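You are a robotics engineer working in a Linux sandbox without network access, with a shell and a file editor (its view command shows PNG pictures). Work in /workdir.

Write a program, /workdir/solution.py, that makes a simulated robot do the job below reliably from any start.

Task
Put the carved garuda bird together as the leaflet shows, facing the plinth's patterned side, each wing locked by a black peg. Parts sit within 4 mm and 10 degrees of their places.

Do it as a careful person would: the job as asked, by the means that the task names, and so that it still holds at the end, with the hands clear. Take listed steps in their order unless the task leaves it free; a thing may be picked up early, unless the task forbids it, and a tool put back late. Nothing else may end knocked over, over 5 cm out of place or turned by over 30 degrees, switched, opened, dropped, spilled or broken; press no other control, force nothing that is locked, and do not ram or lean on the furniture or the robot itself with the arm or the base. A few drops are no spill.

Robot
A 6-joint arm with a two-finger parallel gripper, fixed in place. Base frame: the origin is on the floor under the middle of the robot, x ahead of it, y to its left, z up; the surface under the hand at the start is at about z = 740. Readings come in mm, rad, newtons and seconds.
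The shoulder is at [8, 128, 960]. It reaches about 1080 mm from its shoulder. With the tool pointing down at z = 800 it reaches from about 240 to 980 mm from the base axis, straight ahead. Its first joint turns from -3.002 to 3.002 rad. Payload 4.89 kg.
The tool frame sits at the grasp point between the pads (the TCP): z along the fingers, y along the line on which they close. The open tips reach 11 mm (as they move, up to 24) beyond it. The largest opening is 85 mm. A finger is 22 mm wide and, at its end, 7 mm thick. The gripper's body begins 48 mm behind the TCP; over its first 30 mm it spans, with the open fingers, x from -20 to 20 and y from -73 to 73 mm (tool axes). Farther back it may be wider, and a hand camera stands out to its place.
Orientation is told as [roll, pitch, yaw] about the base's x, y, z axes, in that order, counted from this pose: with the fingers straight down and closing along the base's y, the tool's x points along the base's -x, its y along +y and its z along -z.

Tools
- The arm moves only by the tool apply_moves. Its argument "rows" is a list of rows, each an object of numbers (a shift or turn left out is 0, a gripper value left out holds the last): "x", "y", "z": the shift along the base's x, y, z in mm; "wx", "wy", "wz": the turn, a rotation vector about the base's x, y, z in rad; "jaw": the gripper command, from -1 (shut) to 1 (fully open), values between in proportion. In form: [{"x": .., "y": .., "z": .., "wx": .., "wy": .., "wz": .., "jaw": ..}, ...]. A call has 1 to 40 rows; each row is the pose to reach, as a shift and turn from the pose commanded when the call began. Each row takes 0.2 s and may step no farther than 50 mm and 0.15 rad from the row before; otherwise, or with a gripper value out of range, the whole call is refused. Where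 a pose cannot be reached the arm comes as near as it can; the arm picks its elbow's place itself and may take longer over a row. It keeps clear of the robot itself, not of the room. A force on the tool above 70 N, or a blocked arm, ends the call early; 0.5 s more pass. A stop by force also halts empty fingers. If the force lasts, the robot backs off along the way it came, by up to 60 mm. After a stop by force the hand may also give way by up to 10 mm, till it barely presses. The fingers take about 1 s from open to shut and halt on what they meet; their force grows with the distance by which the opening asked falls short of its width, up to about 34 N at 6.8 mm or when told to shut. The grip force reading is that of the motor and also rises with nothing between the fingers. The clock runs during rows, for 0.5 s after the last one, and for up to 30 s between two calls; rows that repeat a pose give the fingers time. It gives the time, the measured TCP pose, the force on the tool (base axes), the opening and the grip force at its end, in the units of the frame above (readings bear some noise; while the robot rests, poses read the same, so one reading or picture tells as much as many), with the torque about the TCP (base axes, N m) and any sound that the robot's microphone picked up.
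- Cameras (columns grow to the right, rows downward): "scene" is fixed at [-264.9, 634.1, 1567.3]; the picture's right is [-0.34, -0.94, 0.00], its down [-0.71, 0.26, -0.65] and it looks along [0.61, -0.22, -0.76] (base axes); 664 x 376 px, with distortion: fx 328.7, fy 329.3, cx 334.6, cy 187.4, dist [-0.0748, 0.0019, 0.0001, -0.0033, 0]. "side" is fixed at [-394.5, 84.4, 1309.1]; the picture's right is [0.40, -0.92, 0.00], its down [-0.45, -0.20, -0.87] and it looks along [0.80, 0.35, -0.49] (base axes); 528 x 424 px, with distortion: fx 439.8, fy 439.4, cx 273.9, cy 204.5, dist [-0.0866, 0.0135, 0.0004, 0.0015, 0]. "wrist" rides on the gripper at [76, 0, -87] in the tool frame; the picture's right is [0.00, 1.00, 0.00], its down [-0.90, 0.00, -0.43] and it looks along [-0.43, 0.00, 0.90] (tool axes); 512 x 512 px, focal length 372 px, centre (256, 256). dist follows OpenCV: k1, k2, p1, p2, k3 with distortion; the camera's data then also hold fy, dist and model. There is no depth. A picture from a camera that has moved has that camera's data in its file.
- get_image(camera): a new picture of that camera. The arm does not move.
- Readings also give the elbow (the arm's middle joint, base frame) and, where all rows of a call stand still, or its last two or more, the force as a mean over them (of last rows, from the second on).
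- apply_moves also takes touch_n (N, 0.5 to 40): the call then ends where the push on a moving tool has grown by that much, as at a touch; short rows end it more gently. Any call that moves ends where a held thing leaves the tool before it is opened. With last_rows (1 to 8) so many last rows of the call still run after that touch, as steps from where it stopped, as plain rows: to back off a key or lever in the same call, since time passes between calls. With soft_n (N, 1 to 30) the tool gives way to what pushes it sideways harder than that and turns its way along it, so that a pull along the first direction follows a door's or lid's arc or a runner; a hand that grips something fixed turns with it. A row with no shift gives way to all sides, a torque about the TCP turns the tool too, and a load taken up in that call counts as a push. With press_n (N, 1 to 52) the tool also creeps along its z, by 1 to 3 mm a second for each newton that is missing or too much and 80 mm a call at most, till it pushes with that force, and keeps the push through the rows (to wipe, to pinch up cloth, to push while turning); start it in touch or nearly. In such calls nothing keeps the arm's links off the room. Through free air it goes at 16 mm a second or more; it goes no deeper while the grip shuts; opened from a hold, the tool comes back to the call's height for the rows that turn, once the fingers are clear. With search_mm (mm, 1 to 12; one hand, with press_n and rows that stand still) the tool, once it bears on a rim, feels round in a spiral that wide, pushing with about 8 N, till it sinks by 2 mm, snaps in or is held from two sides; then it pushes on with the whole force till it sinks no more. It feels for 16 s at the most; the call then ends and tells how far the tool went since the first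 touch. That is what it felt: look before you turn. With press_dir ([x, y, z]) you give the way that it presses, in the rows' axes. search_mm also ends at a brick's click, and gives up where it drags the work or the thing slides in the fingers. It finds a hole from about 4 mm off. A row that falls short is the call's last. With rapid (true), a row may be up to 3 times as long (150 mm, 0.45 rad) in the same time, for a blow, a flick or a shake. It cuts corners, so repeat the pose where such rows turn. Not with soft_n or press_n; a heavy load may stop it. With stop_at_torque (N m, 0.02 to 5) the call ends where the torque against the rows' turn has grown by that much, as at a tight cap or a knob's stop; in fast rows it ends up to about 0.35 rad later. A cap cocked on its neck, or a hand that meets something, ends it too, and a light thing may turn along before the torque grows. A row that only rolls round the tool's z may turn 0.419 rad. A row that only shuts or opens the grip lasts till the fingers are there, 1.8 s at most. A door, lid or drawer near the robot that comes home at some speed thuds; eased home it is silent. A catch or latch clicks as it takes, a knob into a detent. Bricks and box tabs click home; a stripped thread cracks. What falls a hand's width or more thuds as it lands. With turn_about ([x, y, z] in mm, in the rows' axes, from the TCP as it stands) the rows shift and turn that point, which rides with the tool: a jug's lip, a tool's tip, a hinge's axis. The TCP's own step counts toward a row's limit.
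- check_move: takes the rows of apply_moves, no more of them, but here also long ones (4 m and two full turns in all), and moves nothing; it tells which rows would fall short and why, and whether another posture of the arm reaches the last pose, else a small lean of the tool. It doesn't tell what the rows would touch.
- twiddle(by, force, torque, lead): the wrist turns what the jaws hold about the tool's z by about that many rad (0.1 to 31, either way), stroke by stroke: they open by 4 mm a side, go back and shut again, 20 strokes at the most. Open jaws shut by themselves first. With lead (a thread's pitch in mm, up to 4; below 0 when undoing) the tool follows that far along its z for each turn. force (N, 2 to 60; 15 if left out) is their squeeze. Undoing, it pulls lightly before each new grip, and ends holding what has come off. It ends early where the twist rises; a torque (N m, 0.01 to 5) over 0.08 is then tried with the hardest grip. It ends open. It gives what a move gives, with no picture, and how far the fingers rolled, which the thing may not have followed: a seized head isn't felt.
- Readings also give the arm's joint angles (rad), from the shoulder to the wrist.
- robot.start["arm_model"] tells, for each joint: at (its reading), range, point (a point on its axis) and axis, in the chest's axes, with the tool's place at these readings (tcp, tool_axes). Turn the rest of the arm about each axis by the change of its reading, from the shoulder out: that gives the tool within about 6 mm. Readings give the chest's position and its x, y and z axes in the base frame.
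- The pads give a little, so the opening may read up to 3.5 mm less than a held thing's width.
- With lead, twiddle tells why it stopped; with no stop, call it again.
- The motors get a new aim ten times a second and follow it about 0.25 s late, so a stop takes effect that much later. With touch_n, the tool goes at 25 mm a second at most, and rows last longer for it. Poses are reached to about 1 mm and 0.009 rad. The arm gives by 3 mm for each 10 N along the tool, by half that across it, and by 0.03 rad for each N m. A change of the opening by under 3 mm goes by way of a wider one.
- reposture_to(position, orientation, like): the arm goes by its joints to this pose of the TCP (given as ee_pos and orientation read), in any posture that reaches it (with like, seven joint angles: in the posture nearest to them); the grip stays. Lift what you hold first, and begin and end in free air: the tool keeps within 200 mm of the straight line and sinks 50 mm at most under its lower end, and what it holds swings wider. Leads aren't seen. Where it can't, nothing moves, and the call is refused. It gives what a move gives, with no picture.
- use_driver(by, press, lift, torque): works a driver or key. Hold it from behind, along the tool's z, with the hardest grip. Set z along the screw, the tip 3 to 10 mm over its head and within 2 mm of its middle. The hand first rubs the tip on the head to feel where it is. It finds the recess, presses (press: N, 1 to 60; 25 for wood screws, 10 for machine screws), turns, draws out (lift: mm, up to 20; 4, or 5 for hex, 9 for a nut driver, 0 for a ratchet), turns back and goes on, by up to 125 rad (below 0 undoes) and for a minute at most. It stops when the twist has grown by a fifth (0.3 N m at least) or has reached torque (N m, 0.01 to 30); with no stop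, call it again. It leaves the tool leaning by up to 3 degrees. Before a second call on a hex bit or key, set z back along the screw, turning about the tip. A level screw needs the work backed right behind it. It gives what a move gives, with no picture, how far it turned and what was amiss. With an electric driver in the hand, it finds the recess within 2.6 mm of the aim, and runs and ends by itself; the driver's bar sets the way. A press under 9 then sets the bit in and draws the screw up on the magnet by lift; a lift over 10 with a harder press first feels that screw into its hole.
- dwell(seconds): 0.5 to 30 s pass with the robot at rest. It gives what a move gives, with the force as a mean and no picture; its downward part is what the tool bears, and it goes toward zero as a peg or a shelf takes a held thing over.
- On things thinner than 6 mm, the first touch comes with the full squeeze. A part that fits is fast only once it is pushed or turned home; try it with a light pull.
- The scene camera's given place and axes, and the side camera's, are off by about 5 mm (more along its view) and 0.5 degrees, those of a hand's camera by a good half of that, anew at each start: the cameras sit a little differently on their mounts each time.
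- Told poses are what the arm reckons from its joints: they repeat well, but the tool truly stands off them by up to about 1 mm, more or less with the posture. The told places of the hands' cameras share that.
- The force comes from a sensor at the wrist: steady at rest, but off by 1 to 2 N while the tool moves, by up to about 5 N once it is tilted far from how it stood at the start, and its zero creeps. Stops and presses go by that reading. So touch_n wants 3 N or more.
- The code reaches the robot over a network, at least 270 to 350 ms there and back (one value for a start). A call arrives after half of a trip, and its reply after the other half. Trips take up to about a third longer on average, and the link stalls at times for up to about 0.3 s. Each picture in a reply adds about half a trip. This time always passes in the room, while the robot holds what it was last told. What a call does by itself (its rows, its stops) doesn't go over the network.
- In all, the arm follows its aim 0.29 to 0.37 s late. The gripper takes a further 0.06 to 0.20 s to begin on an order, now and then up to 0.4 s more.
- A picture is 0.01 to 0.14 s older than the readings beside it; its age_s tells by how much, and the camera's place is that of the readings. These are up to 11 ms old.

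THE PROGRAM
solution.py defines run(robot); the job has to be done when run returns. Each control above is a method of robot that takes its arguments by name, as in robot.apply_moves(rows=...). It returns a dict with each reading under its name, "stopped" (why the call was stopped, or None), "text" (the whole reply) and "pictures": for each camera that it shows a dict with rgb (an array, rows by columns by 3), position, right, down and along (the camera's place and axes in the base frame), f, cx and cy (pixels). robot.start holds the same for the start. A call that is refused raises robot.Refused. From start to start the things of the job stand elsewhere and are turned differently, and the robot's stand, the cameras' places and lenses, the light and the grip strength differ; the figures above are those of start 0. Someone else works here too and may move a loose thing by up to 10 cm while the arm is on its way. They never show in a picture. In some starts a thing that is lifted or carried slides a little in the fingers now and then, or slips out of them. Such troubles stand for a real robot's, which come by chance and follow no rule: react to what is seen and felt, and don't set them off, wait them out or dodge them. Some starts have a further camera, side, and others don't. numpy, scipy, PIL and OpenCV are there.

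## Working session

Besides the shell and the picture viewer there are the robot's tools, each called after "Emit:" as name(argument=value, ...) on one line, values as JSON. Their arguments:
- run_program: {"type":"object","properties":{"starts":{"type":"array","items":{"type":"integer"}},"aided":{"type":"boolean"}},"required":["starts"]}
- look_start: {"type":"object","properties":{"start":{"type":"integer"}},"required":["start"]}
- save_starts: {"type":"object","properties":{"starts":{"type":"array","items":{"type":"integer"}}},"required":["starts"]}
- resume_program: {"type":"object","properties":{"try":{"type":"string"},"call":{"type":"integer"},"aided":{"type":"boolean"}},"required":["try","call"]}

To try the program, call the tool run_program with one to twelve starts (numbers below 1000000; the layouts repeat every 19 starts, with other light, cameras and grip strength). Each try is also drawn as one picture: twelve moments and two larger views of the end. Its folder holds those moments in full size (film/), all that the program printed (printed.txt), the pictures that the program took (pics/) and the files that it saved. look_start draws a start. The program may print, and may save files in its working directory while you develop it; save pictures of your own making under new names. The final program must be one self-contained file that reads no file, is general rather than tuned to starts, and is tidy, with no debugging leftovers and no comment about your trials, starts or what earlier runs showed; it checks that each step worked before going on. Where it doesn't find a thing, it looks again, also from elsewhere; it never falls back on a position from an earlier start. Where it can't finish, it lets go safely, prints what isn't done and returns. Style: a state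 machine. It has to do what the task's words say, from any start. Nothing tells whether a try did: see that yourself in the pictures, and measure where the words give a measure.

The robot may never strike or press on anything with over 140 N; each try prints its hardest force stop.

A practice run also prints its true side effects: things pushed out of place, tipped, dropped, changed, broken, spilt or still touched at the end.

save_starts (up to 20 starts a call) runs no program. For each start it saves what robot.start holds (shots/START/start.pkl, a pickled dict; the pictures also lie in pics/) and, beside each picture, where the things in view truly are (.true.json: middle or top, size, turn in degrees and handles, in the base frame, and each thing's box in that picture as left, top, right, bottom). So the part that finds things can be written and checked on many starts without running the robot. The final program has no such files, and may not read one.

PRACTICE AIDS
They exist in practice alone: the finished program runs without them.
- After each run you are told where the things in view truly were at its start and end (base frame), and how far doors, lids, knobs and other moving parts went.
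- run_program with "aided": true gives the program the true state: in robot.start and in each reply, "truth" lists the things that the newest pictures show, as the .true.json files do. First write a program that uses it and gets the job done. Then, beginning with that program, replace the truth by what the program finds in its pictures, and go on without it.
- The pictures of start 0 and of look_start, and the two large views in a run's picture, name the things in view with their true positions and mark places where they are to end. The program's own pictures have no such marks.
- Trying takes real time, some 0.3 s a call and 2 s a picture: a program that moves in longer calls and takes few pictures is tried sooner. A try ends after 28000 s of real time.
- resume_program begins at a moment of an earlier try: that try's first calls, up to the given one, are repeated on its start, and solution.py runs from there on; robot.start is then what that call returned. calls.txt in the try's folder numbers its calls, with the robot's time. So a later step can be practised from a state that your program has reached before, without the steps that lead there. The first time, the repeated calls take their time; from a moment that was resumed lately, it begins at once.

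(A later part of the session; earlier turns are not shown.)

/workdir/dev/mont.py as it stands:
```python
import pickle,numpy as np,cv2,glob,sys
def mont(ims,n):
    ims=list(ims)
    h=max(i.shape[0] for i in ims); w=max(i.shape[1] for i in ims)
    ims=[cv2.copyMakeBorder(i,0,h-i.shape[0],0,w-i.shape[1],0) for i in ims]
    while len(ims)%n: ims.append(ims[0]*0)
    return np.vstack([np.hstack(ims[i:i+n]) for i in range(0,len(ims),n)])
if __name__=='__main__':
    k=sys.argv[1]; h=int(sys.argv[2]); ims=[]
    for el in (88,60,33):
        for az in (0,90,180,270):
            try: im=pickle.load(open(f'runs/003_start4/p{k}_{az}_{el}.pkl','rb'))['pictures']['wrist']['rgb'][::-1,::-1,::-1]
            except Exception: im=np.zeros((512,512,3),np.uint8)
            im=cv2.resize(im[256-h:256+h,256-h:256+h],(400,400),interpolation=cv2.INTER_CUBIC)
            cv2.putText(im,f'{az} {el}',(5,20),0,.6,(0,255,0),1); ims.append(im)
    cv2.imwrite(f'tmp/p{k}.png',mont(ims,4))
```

```bash
cd /workdir && dev/sm 021; W=190 dev/lg 021_start3 150 235 "move|sight|^==|SEATED|^[A-Z_]+:|lean"
```

```text
## 021_start2: END RECOVER undone ['left peg', 'right peg', 'tail', 'neck', 'head', 'crest'] clock 976.9 cpu 136 real 803 MB 276
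  missing ['wing', 'tail', 'leg']
 #82 SEARCH leg; #108 SEARCH: the arm fell short of its aim; #109 SEARCH leg; #278 APPROACH: the peg is out of reach; #302 peg press 3; #322 peg press 3; #342 peg press 3; #357 SEARCH peg; #405 wing press 3; #434 SEARCH wing; #486 wing press 2; #507 APPROACH: the peg is out of reach; #517 APPROACH: the peg is out of reach; #527 APPROACH: the peg is out of reach;
## 021_start3: END DONE undone [] clock 1109.7 cpu 129 real 907 MB 242
 #197 INSERT: the right wing does not go in; #161 wing sights 15; #201 SET_DOWN wing; #224 wing sights 7; #239 wing press 3; #259 wing press 3; #280 wing press 2; #299 wing press 1; #358 SET_DOWN peg; #412 SET_DOWN peg;
## 021_start4: END RECOVER undone ['right peg', 'tail', 'neck', 'head', 'crest'] clock 939.1 cpu 134 real 779 MB 265
 #227 INSERT: the right wing does not go in; #191 wing sights 15; #232 SET_DOWN wing; #287 CARRY: the peg slipped out of the fingers; #288 SEARCH peg; #316 peg sights 7; #331 peg press 3; #346 SEARCH peg; #373 SET_DOWN peg; #398 peg sights 5; #425 APPROACH: the peg is out of reach; #435 APPROACH: the peg is out of reach; #445 APPROACH: the peg is out of reach; #455 APPROACH: the peg is out of reach; #465 APPROACH: the peg is out of reach; #475 APPROACH: the peg is out of reach;
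## 021_start5: END DONE undone [] clock 876.5 cpu 120 real 708 MB 283
  missing ['wing holder', 'wing', 'wing', 'tail', 'body', 'head', 'leg', 'leg', 'neck', 'peg', 'peg']
 #56 SEARCH None; #178 SEARCH body;
## 021_start6: END DONE undone [] clock 1176.4 cpu 166 real 925 MB 260
  missing ['wing', 'peg']
 #173 SEARCH wing; #255 SET_DOWN peg; #291 SEARCH peg; #332 LOCATE: the peg is not where it was; #333 SEARCH peg; #342 SEARCH peg; #389 APPROACH: the peg is out of reach; #399 APPROACH: the peg is out of reach; #406 APPROACH: the peg is out of reach; #416 LOCATE: the peg is not where it was; #417 SEARCH peg; #507 neck sights 13;
## 021_start7: END RECOVER undone ['right wing', 'left peg', 'right peg', 'tail', 'neck', 'head', 'crest'] clock 699.6 cpu 259 real 699 MB 268
 #155 LOCATE: the wing is not where it was; #156 SEARCH wing; #174 LOCATE: the wing is not where it was; #175 SEARCH wing; #193 APPROACH: the wing is out of reach; #235 APPROACH: the wing is out of reach; #236 SEARCH wing; #254 APPROACH: the wing is out of reach; #255 SEARCH wing; #273 APPROACH: the wing is out of reach; #283 APPROACH: the wing is out of reach; #293 APPROACH: the wing is out of reach; #303 APPROACH: the wing is out of reach;
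 #151 move 23 [-44. 69. -16.6] j1.0 tNone -> [755.7, 412.6, 876.8] F[0.5, -0.7, 0.9] w85.2 
== APPROACH wing #152 clock 299.9 cpu 48 real 279
 right wing w7 open 31/23 lift 25 cost 3.0 short 0 tcp [92.52 0. 42.52] z [-0.71 0. -0.71] y [ 0. -1. 0.] lean 45/45
 #154 move 15 [-24.9 -71.1 -42.5] j-0.3 tNone -> [730.6, 341.6, 834.2] F[1.6, 0.1, 1.7] w31.6 
== PICK wing #154 clock 306.2 cpu 48 real 282
 #156 move 12 [ 30. 11.4 -32. ] j9.0 t6 -> [761.2, 352.8, 802.5] F[1.3, -0.3, 1.7] w31.6 
 #157 move 1 [0. 0. 0.] j-1.0 tNone -> [761.2, 352.7, 802.6] F[1.3, -0.5, 1.8] w7.2 
== CARRY wing #158 clock 312.1 cpu 49 real 286
 #159 move 6 [ 0. 0. 25.] j9.0 tNone -> [761.4, 352.6, 827.7] F[1.8, -0.5, 0.9] w7.2 
 #161 move 21 [-335.4 127.5 69.6] j9.0 tNone -> [425.2, 480.5, 896.4] F[1.3, -1.2, 1.6] w7.2 
== INSERT wing #161 clock 320.5 cpu 49 real 292
 sight 0.8s out 27.4 gap 49.4 tipoff [49.44 0.03 -9.28] ang 0.3 inhand [ 0. 0. -0.] [0. 0. 0.]
 #163 move 8 [21.3 -1.1 10. ] j9.0 t8 -> [447.1, 478.6, 906.7] F[1.1, -0.8, 1.5] w7.2 
 sight 0.3s out 4.9 gap 26.9 tipoff [26.86 1.08 0.98] ang 0.3 inhand [ 0.08 -0. 0. ] [ 0.04 0.02 -0.01]
 #165 move 15 [29.1 -1. 0.1] j9.0 t5 -> [475.2, 477.7, 907.1] F[-1.1, -0.7, 1.9] w7.2 
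 sight 0.4s out -3.1 gap 18.9 tipoff [18.92 -0.9 1.36] ang 0.3 inhand [ 0.08 -0. 0. ] [ 0.04 0.02 -0.01]
 #167 move 7 [-27. 1.5 0. ] j9.0 tNone -> [448.9, 479.2, 907.0] F[1.3, -1.2, 1.7] w7.2 
 #168 move 6 [17.1 -1.7 1.9] j9.0 t8 -> [466.0, 478.0, 909.0] F[0.8, -0.4, 1.8] w7.2 
 sight 0.3s out -2.6 gap 19.4 tipoff [19.38 0.89 3.13] ang 0.4 inhand [0.1 0.13 0. ] [0.1 0.02 0.04]
 #170 move 16 [21.3 -1.2 0. ] j9.0 t5 -> [486.7, 476.9, 909.4] F[-1.4, 0.0, 2.3] w7.2 
 sight 0.5s out -3.4 gap 18.6 tipoff [18.6 -0.53 3.25] ang 0.6 inhand [0.1 0.13 0. ] [0.1 0.02 0.04]
 #172 move 7 [-26.9 1.7 0. ] j9.0 tNone -> [460.4, 478.6, 908.7] F[0.8, -1.2, 1.1] w7.2 
 #173 move 6 [16.8 -0.4 1.9] j9.0 t8 -> [476.6, 478.4, 910.8] F[1.0, -1.0, 1.5] w7.2 
 sight 0.3s out -2.8 gap 19.2 tipoff [19.21 -0.42 4.9 ] ang 0.3 inhand [-0.06 0.16 0. ] [ 0.04 -0. 0.05]
 #175 move 16 [20.8 -1.2 -0.2] j9.0 t5 -> [497.6, 476.7, 910.8] F[-1.5, -0.6, 3.2] w7.2 
 sight 0.4s out -4.8 gap 17.2 tipoff [17.2 -1.28 4.99] ang 0.6 inhand [-0.06 0.16 0. ] [ 0.04 -0. 0.05]
 #177 move 7 [-26.9 2. 0. ] j9.0 tNone -> [471.2, 478.7, 911.0] F[1.4, -1.4, 1.5] w7.2 
 #178 move 6 [15.9 -1.5 -6.1] j9.0 t8 -> [487.3, 477.6, 904.9] F[1.1, -1.1, 1.8] w7.2 
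 sight 0.3s out -3.3 gap 18.7 tipoff [18.72 0.42 -0.93] ang 0.2 inhand [-0.06 0.13 0. ] [ 0.08 -0. 0.04]
 #180 move 16 [21. -0.8 -0.2] j9.0 t5 -> [507.7, 476.2, 904.9] F[-1.5, -0.8, 2.2] w7.2 
 sight 0.4s out -3.6 gap 18.4 tipoff [18.35 -0.86 -0.94] ang 0.5 inhand [-0.06 0.13 0. ] [ 0.08 -0. 0.04]
 #182 move 7 [-26.9 2.2 0. ] j9.0 tNone -> [481.1, 478.9, 903.9] F[1.3, -0.6, 1.6] w7.2 
 #183 move 6 [16.9 -1.8 2.8] j9.0 t8 -> [497.8, 477.4, 907.4] F[0.1, -1.0, 1.6] w7.2 
 sight 0.3s out -3.2 gap 18.8 tipoff [18.84 0.56 2.46] ang 0.5 inhand [-0.08 0.11 0. ] [-0.04 -0. 0.09]
 #185 move 16 [21.1 -1.1 0.4] j9.0 t5 -> [518.4, 476.0, 907.7] F[-1.6, -0.6, 3.3] w7.2 
 sight 0.5s out -3.7 gap 18.3 tipoff [18.35 -1.35 1.49] ang 0.4 inhand [-0.08 0.11 0. ] [-0.04 -0. 0.09]
 #187 move 7 [-26.9 2.3 0. ] j9.0 tNone -> [491.6, 478.1, 907.6] F[1.2, -1.0, 2.3] w7.2 
 #188 move 6 [16.4 -2.6 5. ] j9.0 t8 -> [508.7, 475.3, 912.3] F[0.4, -0.8, 1.1] w7.2 
 sight 0.3s out -3.6 gap 18.4 tipoff [18.4 1.21 6.45] ang 0.3 inhand [-0.05 0.14 0. ] [-0. 0. 0.07]
 #190 move 16 [20.5 -0.5 0.2] j9.0 t5 -> [528.1, 475.1, 912.8] F[-2.5, -1.1, 2.5] w7.2 
 sight 0.4s out -4.3 gap 17.7 tipoff [17.72 -0.91 6.71] ang 0.4 inhand [-0.05 0.14 0. ] [-0. 0. 0.07]
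 #192 move 7 [-26.9 2.5 0. ] j9.0 tNone -> [502.1, 477.5, 913.0] F[0.9, -1.4, 1.4] w7.2 
 #193 move 7 [ 15.4 -1.8 -10.1] j9.0 t8 -> [517.6, 475.5, 902.6] F[1.0, -0.9, 1.6] w7.2 
 sight 0.3s out -3.3 gap 18.7 tipoff [18.74 1.07 -3.31] ang 0.2 inhand [-0.05 0.1 0. ] [ 0.03 -0. 0.05]
 #195 move 16 [20.7 -1.4 -0. ] j9.0 t5 -> [537.5, 474.2, 902.6] F[-1.6, -0.6, 2.4] w7.2 
 sight 0.5s out -3.3 gap 18.7 tipoff [18.68 -1.38 -3.34] ang 0.5 inhand [-0.05 0.1 0. ] [ 0.03 -0. 0.05]
 #197 move 7 [-26.9 2.8 0. ] j9.0 tNone -> [511.2, 477.1, 902.6] F[1.0, -0.8, 2.2] w7.2 
INSERT: the right wing does not go in
== RECOVER wing #197 clock 395.7 cpu 55 real 375
 #198 move 2 [-2.2 -0.4 2.9] j9.0 tNone -> [509.6, 476.2, 905.4] F[1.3, -0.8, 1.9] w7.2 
== CARRY wing #198 clock 397.0 cpu 55 real 376
 #199 move 6 [ 0. 0. 25.] j9.0 tNone -> [509.3, 476.3, 930.9] F[1.6, -1.4, 1.8] w7.2 
 #201 move 18 [ 252.4 -123.6 -94.3] j9.0 tNone -> [761.6, 352.9, 836.1] F[1.6, -1.1, 2.2] w7.2 
== SET_DOWN wing #201 clock 404.2 cpu 55 real 380
 #203 move 3 [-0.1 0.3 -8.9] j9.0 t6 -> [761.3, 353.7, 827.0] F[2.0, -0.4, 2.0] w7.2 
 #204 move 17 [ 0. 0. -20.] j9.0 t3 -> [761.4, 353.4, 826.6] F[1.9, -0.5, 2.7] w7.2 row 4: TOUCH
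== RELEASE wing #204 clock 407.9 cpu 55 real 384
 #205 move 1 [0. 0. 0.] j-0.3 tNone -> [761.4, 353.4, 826.7] F[1.4, 0.0, 2.3] w30.8 
 #206 move 9 [-30. -10.9 31.7] j9.0 tNone -> [731.7, 342.4, 858.2] F[1.9, -0.4, 1.7] w30.8 
== LOCATE wing #206 clock 412.3 cpu 55 real 386
 #208 move 9 [ 7.3 8.5 39.2] j1.0 tNone -> [738.9, 350.7, 897.5] F[1.0, -0.6, 1.6] w85.2 
 #211 move 11 [53.9 -7.6 17.1] j1.0 tNone -> [792.7, 343.6, 913.9] F[0.6, 0.5, 0.7] w85.2 
 #214 move 21 [-37.9 68.3 -16.5] j1.0 tNone -> [754.7, 412.1, 898.5] F[0.1, -0.9, 1.4] w85.2 
== APPROACH wing #215 clock 426.0 cpu 56 real 395
 right wing w7 open 31/23 lift 25 cost 3.0 short 0 tcp [92.52 0. 42.52] z [-0.71 0. -0.71] y [ 0. -1. 0.] lean 45/45
 #217 move 14 [-27.3 -70.4 -63.6] j-0.3 tNone -> [727.4, 341.2, 834.5] F[1.4, -0.6, 2.5] w31.2 
== PICK wing #217 clock 432.0 cpu 57 real 399
 #219 move 12 [ 30.1 11. -32.1] j9.0 t6 -> [757.4, 352.1, 802.5] F[1.6, -1.0, 2.1] w31.2 
 #220 move 1 [0. 0. 0.] j-1.0 tNone -> [757.5, 352.1, 802.3] F[1.4, -1.1, 2.0] w7.2 
== CARRY wing #221 clock 437.7 cpu 57 real 403
 #222 move 6 [ 0. 0. 25.] j9.0 tNone -> [757.4, 352.4, 826.8] F[1.3, 0.0, 2.3] w7.2 
 #224 move 19 [-249.6 124.4 69.2] j9.0 tNone -> [507.6, 477.2, 896.4] F[0.7, -1.5, 2.2] w7.2 
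== INSERT wing #224 clock 445.7 cpu 57 real 408
 sight 0.8s out 14.1 gap 36.1 tipoff [36.09 0.72 -1.91] ang 0.7 inhand [-0. 0. 0.] [0. 0. 0.]
 #226 move 4 [ 8.3 -0.3 3.9] j9.0 t8 -> [516.6, 476.3, 899.8] F[0.1, -1.5, 2.9] w7.2 
 sight 0.3s out 5.9 gap 27.9 tipoff [27.92 0.22 1.09] ang 0.3 inhand [-0.13 0.05 -0. ] [-0. -0.02 0.03]
 #228 move 15 [30.2 -3.3 0.1] j9.0 t5 -> [545.4, 473.4, 901.0] F[-1.9, -1.5, 3.3] w7.2 
 sight 0.4s out -3.8 gap 18.2 tipoff [18.22 -1.25 1.48] ang 0.5 inhand [-0.13 0.05 -0. ] [-0. -0.02 0.03]
 #230 move 7 [-26.8 3. 0. ] j9.0 tNone -> [520.1, 476.2, 900.2] F[1.4, -1.4, 2.6] w7.2 
 #231 move 6 [15.7 -2.4 1.9] j9.0 t8 -> [535.7, 473.7, 902.0] F[0.6, -0.7, 1.7] w7.2 
 sight 0.3s out -2.5 gap 19.5 tipoff [19.48 0.74 2.39] ang 0.3 inhand [-0.08 0.03 0. ] [ 0.03 -0.01 0.03]
 #233 move 16 [21.4 -2.1 0.2] j9.0 t5 -> [555.4, 472.1, 902.9] F[-2.3, -1.4, 2.7] w7.2 
 sight 0.5s out -5.5 gap 16.5 tipoff [16.55 -1.11 4.26] ang 0.4 inhand [-0.08 0.03 0. ] [ 0.03 -0.01 0.03]
 #235 move 7 [-26.8 3.2 0. ] j9.0 tNone -> [530.4, 475.2, 902.1] F[1.0, -1.2, 1.6] w7.2 
```

```bash
cd /workdir; W=190 dev/lg 021_start3 235 315 "move|sight|^==|SEATED|^[A-Z_]+:|lean" | grep -v "j1.0"; W=200 dev/lg 021_start3 161 172 "body|plinth|wing" | head -50
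```

```text
 #235 move 7 [-26.8 3.2 0. ] j9.0 tNone -> [530.4, 475.2, 902.1] F[1.0, -1.2, 1.6] w7.2 
 #236 move 5 [14.1 -1.8 1.8] j9.0 t8 -> [543.5, 473.4, 904.0] F[0.7, -1.3, 1.9] w7.2 
 sight 0.3s out -2.8 gap 19.2 tipoff [19.21 -0.48 5.26] ang 0.6 inhand [-0.12 0.05 -0. ] [ 0.04 -0.02 0.03]
 #238 move 16 [21.1 -2. 0.2] j9.0 t5 -> [564.2, 471.4, 904.8] F[-0.6, -0.9, 1.7] w7.2 
 sight 0.4s out -14.0 gap 8.0 tipoff [ 8.04 -1.58 5.84] ang 0.1 inhand [-0.12 0.05 -0. ] [ 0.04 -0.02 0.03]
== PRESS wing #239 clock 474.4 cpu 60 real 438
 #240 move 7 [ 9.4 -1.2 -0. ] j9.0 t6 -> [572.8, 469.8, 904.3] F[-3.3, -0.6, 4.0] w7.2 
 sight 0.4s out -16.6 gap 5.4 tipoff [ 5.4 -1.27 5.6 ] ang 0.7 inhand [-0.12 0.05 -0. ] [ 0.04 -0.02 0.03]
 #242 move 5 [ 7. -0.9 -0. ] j9.0 t9 -> [580.1, 469.3, 904.7] F[-2.9, -0.1, 3.1] w7.2 
 sight 0.4s out -17.2 gap 4.8 tipoff [ 4.79 -1.26 5.65] ang 1.2 inhand [-0.12 0.05 -0. ] [ 0.04 -0.02 0.03]
 #244 move 6 [ 7.6 -1. -0. ] j9.0 t12 -> [587.9, 468.0, 904.5] F[-2.6, -0.2, 2.1] w7.2 
 sight 0.4s out -16.8 gap 5.2 tipoff [ 5.22 -1.18 5.4 ] ang 2.1 inhand [-0.12 0.05 -0. ] [ 0.04 -0.02 0.03]
== RELEASE wing #245 clock 483.7 cpu 61 real 450
 #246 move 1 [0. 0. 0.] j-0.5 tNone -> [589.3, 468.1, 904.9] F[0.9, -1.9, 2.1] w22.8 
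 #247 move 9 [-31.3 3.9 32.1] j9.0 tNone -> [557.8, 471.7, 936.3] F[1.4, -1.0, 1.7] w22.8 
== CHECK wing #247 clock 488.9 cpu 61 real 453
 SEATED right wing like 0.82 gap 6.41 beside 1.22 ang 6.3 wing [616.1 464.2 882.5] yaw 174.8 tilt 5.2 | err [ 0.1 -0.8 -0.5] tyaw 175 ttilt 5
== CHOOSE wing #253 clock 497.8 cpu 63 real 458
== APPROACH wing #253 clock 497.8 cpu 63 real 458
 right wing w7 open 31/23 lift 25 cost 0.1 short 0 tcp [48. 0. 24.63] z [ 0. 0. -1.] y [0. 1. 0.] lean 5/0
 #255 move 14 [-82.3 43. -47.3] j-0.3 tNone -> [616.9, 463.0, 919.0] F[0.1, 0.1, 1.7] w31.2 
== PICK wing #255 clock 504.4 cpu 64 real 462
 #257 move 12 [ 4.2 1.4 -44.6] j9.0 t6 -> [621.5, 464.5, 874.6] F[0.4, 0.4, 1.3] w31.2 
 #258 move 1 [0. 0. 0.] j-1.0 tNone -> [621.5, 464.5, 874.7] F[0.3, 0.3, 2.0] w7.2 
== PRESS wing #259 clock 510.2 cpu 64 real 466
 #260 move 6 [ 8.6 -1.4 0. ] j9.0 t6 -> [628.9, 463.8, 876.2] F[-4.4, 0.4, 4.3] w7.2 
 sight 0.5s out -15.8 gap 6.2 tipoff [ 6.19 -0.71 2.63] ang 6.0 inhand [ 0. 0. -0.] [0. 0. 0.]
 #262 move 6 [ 8.4 -1.4 0. ] j9.0 t9 -> [637.6, 462.7, 876.5] F[-3.9, 0.2, 5.6] w7.2 
 sight 0.6s out -16.8 gap 5.2 tipoff [ 5.18 -0.69 2.76] ang 6.3 inhand [ 0. 0. -0.] [0. 0. 0.]
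 #264 move 6 [ 8.6 -1.4 0. ] j9.0 t12 -> [645.2, 461.2, 876.3] F[-5.2, 1.6, 5.4] w7.2 
 sight 0.6s out -17.2 gap 4.8 tipoff [ 4.83 -1.06 2.38] ang 6.5 inhand [ 0. 0. -0.] [0. 0. 0.]
== RELEASE wing #265 clock 519.4 cpu 66 real 479
 #266 move 1 [-1.3 0.7 1.8] j9.0 t20 -> [644.7, 461.0, 876.3] F[-2.6, 1.0, 2.0] w7.2 
 #267 move 1 [0. 0. 0.] j-0.5 tNone -> [645.4, 461.5, 876.4] F[0.4, 0.1, 0.4] w22.8 
 #268 move 9 [-4.1 -0.5 44.8] j9.0 tNone -> [641.9, 460.2, 921.2] F[0.6, 0.5, 0.8] w22.8 
== CHECK wing #268 clock 526.0 cpu 66 real 483
 SEATED right wing like 0.82 gap 4.56 beside 1.15 ang 5.6 wing [633.3 463.8 883. ] yaw 174.5 tilt 4.6 | err [-0.7 -0.2 -1. ] tyaw 175 ttilt 4
== CHOOSE wing #274 clock 535.8 cpu 67 real 489
== APPROACH wing #274 clock 535.8 cpu 67 real 489
 right wing w7 open 31/23 lift 25 cost 0.0 short 0 tcp [48. 0. 24.63] z [ 0. 0. -1.] y [0. 1. 0.] lean 5/0
 #276 move 21 [-26.5 36.1 -47.6] j-0.3 tNone -> [634.3, 463.0, 919.4] F[0.4, 0.3, 0.8] w31.2 
== PICK wing #276 clock 544.0 cpu 68 real 494
 #278 move 12 [ 3.8 0.3 -44.6] j9.0 t6 -> [638.0, 463.8, 875.4] F[0.9, 0.1, 0.7] w31.2 
 #279 move 1 [0. 0. 0.] j-1.0 tNone -> [637.9, 463.7, 875.5] F[0.6, 0.1, 1.1] w7.2 
== PRESS wing #280 clock 549.7 cpu 68 real 499
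 #281 move 4 [ 5.7 -1. 0. ] j9.0 t6 -> [643.2, 462.7, 876.2] F[-1.5, 0.1, 4.0] w7.2 
 sight 0.6s out -18.7 gap 3.3 tipoff [ 3.28 -1.42 2.09] ang 6.8 inhand [-0. 0. -0.] [0. 0. 0.]
 #283 move 4 [ 5.7 -1. 0. ] j9.0 t9 -> [648.9, 461.7, 876.5] F[-3.7, 1.0, 5.5] w7.2 
 sight 0.6s out -20.1 gap 1.9 tipoff [ 1.9 -1.49 2.15] ang 7.0 inhand [-0. 0. -0.] [0. 0. 0.]
== RELEASE wing #284 clock 555.1 cpu 70 real 506
 #285 move 1 [-0.5 0.2 1.5] j9.0 t20 -> [648.6, 461.7, 876.6] F[-2.2, 0.6, 2.2] w7.2 
 #286 move 1 [0. 0. 0.] j-0.5 tNone -> [649.0, 461.9, 876.5] F[0.1, 0.1, 1.0] w22.8 
 #287 move 9 [-3.9 -0.2 44.8] j9.0 tNone -> [645.1, 461.3, 921.1] F[0.4, -0.1, 0.4] w22.8 
== CHECK wing #287 clock 561.7 cpu 70 real 511
 SEATED right wing like 0.83 gap 1.62 beside 0.96 ang 4.6 wing [639.2 463.5 883.9] yaw 174.1 tilt 3.8 | err [-0.8 -0.5 -0.1] tyaw 174 ttilt 3
== CHOOSE wing #293 clock 571.5 cpu 71 real 517
== APPROACH wing #293 clock 571.5 cpu 71 real 517
 right wing w7 open 31/23 lift 25 cost 0.1 short 0 tcp [48. 0. 24.63] z [ 0. 0. -1.] y [0. 1. 0.] lean 4/0
 #295 move 21 [-22.2 35.8 -46.3] j-0.3 tNone -> [640.7, 462.6, 920.4] F[1.0, 0.0, 1.3] w30.8 
== PICK wing #295 clock 579.8 cpu 72 real 522
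 #297 move 12 [ 3.2 0.9 -44.4] j9.0 t6 -> [643.7, 463.8, 875.6] F[0.2, -0.2, 0.9] w30.8 
 #298 move 1 [0. 0. 0.] j-1.0 tNone -> [643.7, 463.8, 875.8] F[0.4, -0.2, 0.8] w7.2 
== PRESS wing #299 clock 585.5 cpu 72 real 526
 #300 move 3 [ 3.1 -0.5 0. ] j9.0 t6 -> [646.9, 462.8, 876.4] F[0.2, 0.9, 1.7] w7.2 
 sight 0.6s out -20.9 gap 1.1 tipoff [ 1.1 -0.92 1.58] ang 5.1 inhand [-0. 0. -0.] [0. 0. 0.]
== RELEASE wing #301 clock 587.7 cpu 73 real 529
 #302 move 1 [0. 0. 0.] j-0.5 tNone -> [646.8, 462.9, 876.3] F[0.3, 0.4, 0.8] w22.8 
 #303 move 9 [-3. -0.4 44.9] j9.0 tNone -> [644.6, 462.7, 921.2] F[0.3, 0.2, 0.5] w22.8 
== CHECK wing #303 clock 593.1 cpu 73 real 532
 SEATED right wing like 0.84 gap 1.09 beside 0.95 ang 4.4 wing [640.2 464.3 883.6] yaw 173.3 tilt 3.9 | err [-0.8 -0.7 -1.4] tyaw 174 ttilt 3
== CHOOSE wing #309 clock 602.9 cpu 74 real 538
== LOCATE wing #309 clock 602.9 cpu 74 real 538
== INSERT wing #161 clock 320.5 cpu 49 real 292
 best 0.51 [fit_held 1] wing [465.5 478.4 887.1] yaw 177.0 tilt 0.1 | err [-1.5 0.4 9.1] tyaw 177 ttilt 6
 best 0.52 [fit_held 1] wing [464.4 478.4 887.1] yaw 177.0 tilt 0.1 | err [-2.6 0.4 9.1] tyaw 177 ttilt 6
 best 0.53 [fit_held 1] wing [464.9 478.3 883. ] yaw 177.0 tilt 0.2 | err [-2.1 0.3 5. ] tyaw 177 ttilt 6
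 best 0.54 [fit_held 1] wing [465. 478.2 878.3] yaw 177.0 tilt 0.3 | err [-2. 0.2 0.3] tyaw 177 ttilt 6
 best 0.51 [fit_held 1] wing [463.7 478.6 885.9] yaw 177.3 tilt 0.3 | err [-3.3 0.6 7.9] tyaw 177 ttilt 6
 best 0.53 [fit_held 1] wing [464.4 478.6 882.7] yaw 177.4 tilt 0.3 | err [-2.6 0.6 4.7] tyaw 177 ttilt 6
 best 0.54 [fit_held 1] wing [464.9 478.6 878.4] yaw 177.4 tilt 0.4 | err [-2.1 0.6 0.4] tyaw 177 ttilt 6
 best 0.46 [fit_held 1] wing [463.2 478.7 894.5] yaw 177.4 tilt 15.7 | err [-3.8 0.7 16.5] tyaw 177 ttilt 6
 best 0.51 [fit_held 1] wing [462.9 478.7 889.2] yaw 177.4 tilt 7.5 | err [-4.1 0.7 11.2] tyaw 177 ttilt 6
 best 0.54 [fit_held 1] wing [463.8 478.6 882. ] yaw 177.3 tilt 8.1 | err [-3.2 0.6 4. ] tyaw 177 ttilt 6
 best 0.53 [fit_held 1] wing [462.9 478.7 876.1] yaw 177.3 tilt 16.0 | err [-4.1 0.7 -1.9] tyaw 177 ttilt 6
 best 0.14 [fit_held 1] wing [465. 464.4 888.4] yaw 152.2 tilt 2.2 | err [ -2. -13.6 10.4] tyaw 177 ttilt 6
 best 0.23 [fit_held 1] wing [466.8 472.4 891.2] yaw 166.8 tilt 1.1 | err [-0.2 -5.6 13.2] tyaw 177 ttilt 6
 best 0.18 [fit_held 1] wing [466.1 484.9 888.8] yaw -171.6 tilt 1.0 | err [-0.9 6.9 10.8] tyaw 177 ttilt 6
 best 0.15 [fit_held 1] wing [464.8 492.3 890.2] yaw -158.5 tilt 0.9 | err [-2.2 14.3 12.2] tyaw 177 ttilt 6
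 best 0.87 [track_bird 1] plinth [581.7 460.5 754. ] yaw -3.2 tilt 0.0 | err [-0.3 -0.5 -0. ] tyaw -3 ttilt 0
 best 0.84 [track_bird 1] body [583.4 466.7 845.8] yaw -3.1 tilt 0.1 | err [ 0.4 -1.3 -0.2] tyaw -3 ttilt 0
 plinth [581.7 460.5 754. ] yaw -3.2 tilt 0.0 | err [-0.3 -0.5 -0. ] tyaw -3 ttilt 0
 body [583.4 466.7 845.8] yaw -3.1 tilt 0.1 | err [ 0.4 -1.3 -0.2] tyaw -3 ttilt 0
 best 0.54 [fit_held 1] wing [486.6 476.6 888. ] yaw 177.0 tilt 0.3 | err [-1.4 -0.4 0. ] tyaw 177 ttilt 6
 best 0.86 [track_bird 1] plinth [581.1 460.5 754. ] yaw -3.2 tilt 0.0 | err [-0.9 -0.5 -0. ] tyaw -3 ttilt 0
 best 0.85 [track_bird 1] body [582.7 467.1 845.7] yaw -3.1 tilt 0.1 | err [-0.3 -0.9 -0.3] tyaw -3 ttilt 0
 plinth [581.1 460.5 754. ] yaw -3.2 tilt 0.0 | err [-0.9 -0.5 -0. ] tyaw -3 ttilt 0
 body [582.7 467.1 845.7] yaw -3.1 tilt 0.1 | err [-0.3 -0.9 -0.3] tyaw -3 ttilt 0
 best 0.84 [track_bird 4] plinth [592.3 459.4 754. ] yaw -3.7 tilt 0.0 | err [-0.7 0.4 -0. ] tyaw -4 ttilt 0
 best 0.61 [track_bird 4] body [602.7 464.2 845.8] yaw -3.6 tilt 0.0 | err [-1.3 -1.8 -2.2] tyaw -6 ttilt 7
 plinth [592.3 459.4 754. ] yaw -3.7 tilt 0.0 | err [-0.7 0.4 -0. ] tyaw -4 ttilt 0
 body [602.7 464.2 845.8] yaw -3.6 tilt 0.0 | err [-1.3 -1.8 -2.2] tyaw -6 ttilt 7
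 best 0.53 [fit_held 1] wing [505.5 475.5 890.4] yaw 176.1 tilt 0.1 | err [-1.5 0.5 0.4] tyaw 176 ttilt 6
 best 0.87 [track_bird 1] plinth [592.3 459.5 754. ] yaw -3.6 tilt 0.0 | err [-0.7 0.5 -0. ] tyaw -4 ttilt 0
 best 0.83 [track_bird 1] body [594. 465.4 845.8] yaw -3.3 tilt 0.1 | err [ 0. -1.6 -0.2] tyaw -5 ttilt 0
 plinth [592.3 459.5 754. ] yaw -3.6 tilt 0.0 | err [-0.7 0.5 -0. ] tyaw -4 ttilt 0
 body [594. 465.4 845.8] yaw -3.3 tilt 0.1 | err [ 0. -1.6 -0.2] tyaw -5 ttilt 0
 best 0.86 [track_bird 4] plinth [602.1 458.6 754. ] yaw -4.1 tilt 0.0 | err [-0.9 -0.4 -0. ] tyaw -4 ttilt 0
 best 0.63 [track_bird 4] body [613.6 463.5 845.8] yaw -4.0 tilt 0.1 | err [-0.4 -1.5 -2.2] tyaw -7 ttilt 7
 plinth [602.1 458.6 754. ] yaw -4.1 tilt 0.0 | err [-0.9 -0.4 -0. ] tyaw -4 ttilt 0
 body [613.6 463.5 845.8] yaw -4.0 tilt 0.1 | err [-0.4 -1.5 -2.2] tyaw -7 ttilt 7
```

```bash
cd /workdir && cat dev/ov.py dev/oz.py dev/load.py; python3 dev/ov.py 021_start3 400 60 224-240
```

```text
exec(open('/workdir/dev/load.py').read())
# ov.py run size half  n1 n2 ...   (overlay of the belief just before each picture; half<0: no overlay)
r=sys.argv[1]; size=int(sys.argv[2]); h=int(sys.argv[3]); ims=[]
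ns=[]
for a in sys.argv[4:]:
    if '-' in a: lo,hi=map(int,a.split('-')); ns+=[n for n in vnums(r) if lo<=n<=hi]
    else: ns.append(int(a))
for n in ns:
    v=getv(r,n); j=v.job; th=j.scene.things(); c=None
    if j.arm.held: th.append(j.arm.held.at(v.tool@j.arm.held.pose))
    if abs(h)<256 and j.arm.held: c=v.project(apply(th[-1].pose,j.plan.place.tip if j.plan.place else (0,0,0)))
    if j.scene.table: th=[j.scene.table]+th
    im=overlay(v,th if h>0 else [],abs(h),size,c); cv2.putText(im,str(n),(5,20),0,.6,(0,0,255),2); ims.append(im)
cv2.imwrite('/workdir/tmp/r.png',mont(ims,min(len(ims),max(1,1600//size))))
exec(open('/workdir/dev/load.py').read())
# oz.py run size half name n1 n2 ... (belief AFTER the pictures, centred on bird part / loose kind)
r=sys.argv[1]; size=int(sys.argv[2]); h=int(sys.argv[3]); name=sys.argv[4]; ims=[]; ns=[]
for a in sys.argv[5:]:
    if '-' in a: lo,hi=map(int,a.split('-')); ns+=[n for n in vnums(r) if lo<=n<=hi]
    else: ns.append(int(a))
j=gets(r,ns[-1]); th=[j.scene.table]+j.scene.things()
c=np.array(eval(name),float) if name[0] in '([' else (j.scene.bird.get(name) or j.part).centre
for n in ns:
    v=getv(r,n)
    for t in ([th] if h>0 else [[],th]):
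        im=overlay(v,t,abs(h),size,v.project(c) if abs(h)<256 else None); cv2.putText(im,str(n),(5,20),0,.6,(0,0,255),2); ims.append(im)
cv2.imwrite('/workdir/tmp/r.png',mont(ims,min(len(ims),max(1,1600//size))))
import glob,pickle,sys,json,time,os
sys.path.insert(0,'/workdir/dev')
for f in sorted(glob.glob('/workdir/src/*.py')): exec(compile(open(f).read(),f,'exec'))
from mont import mont
np.set_printoptions(precision=2,suppress=True,linewidth=170)
exec(open('/workdir/dev/tools.py').read())
```

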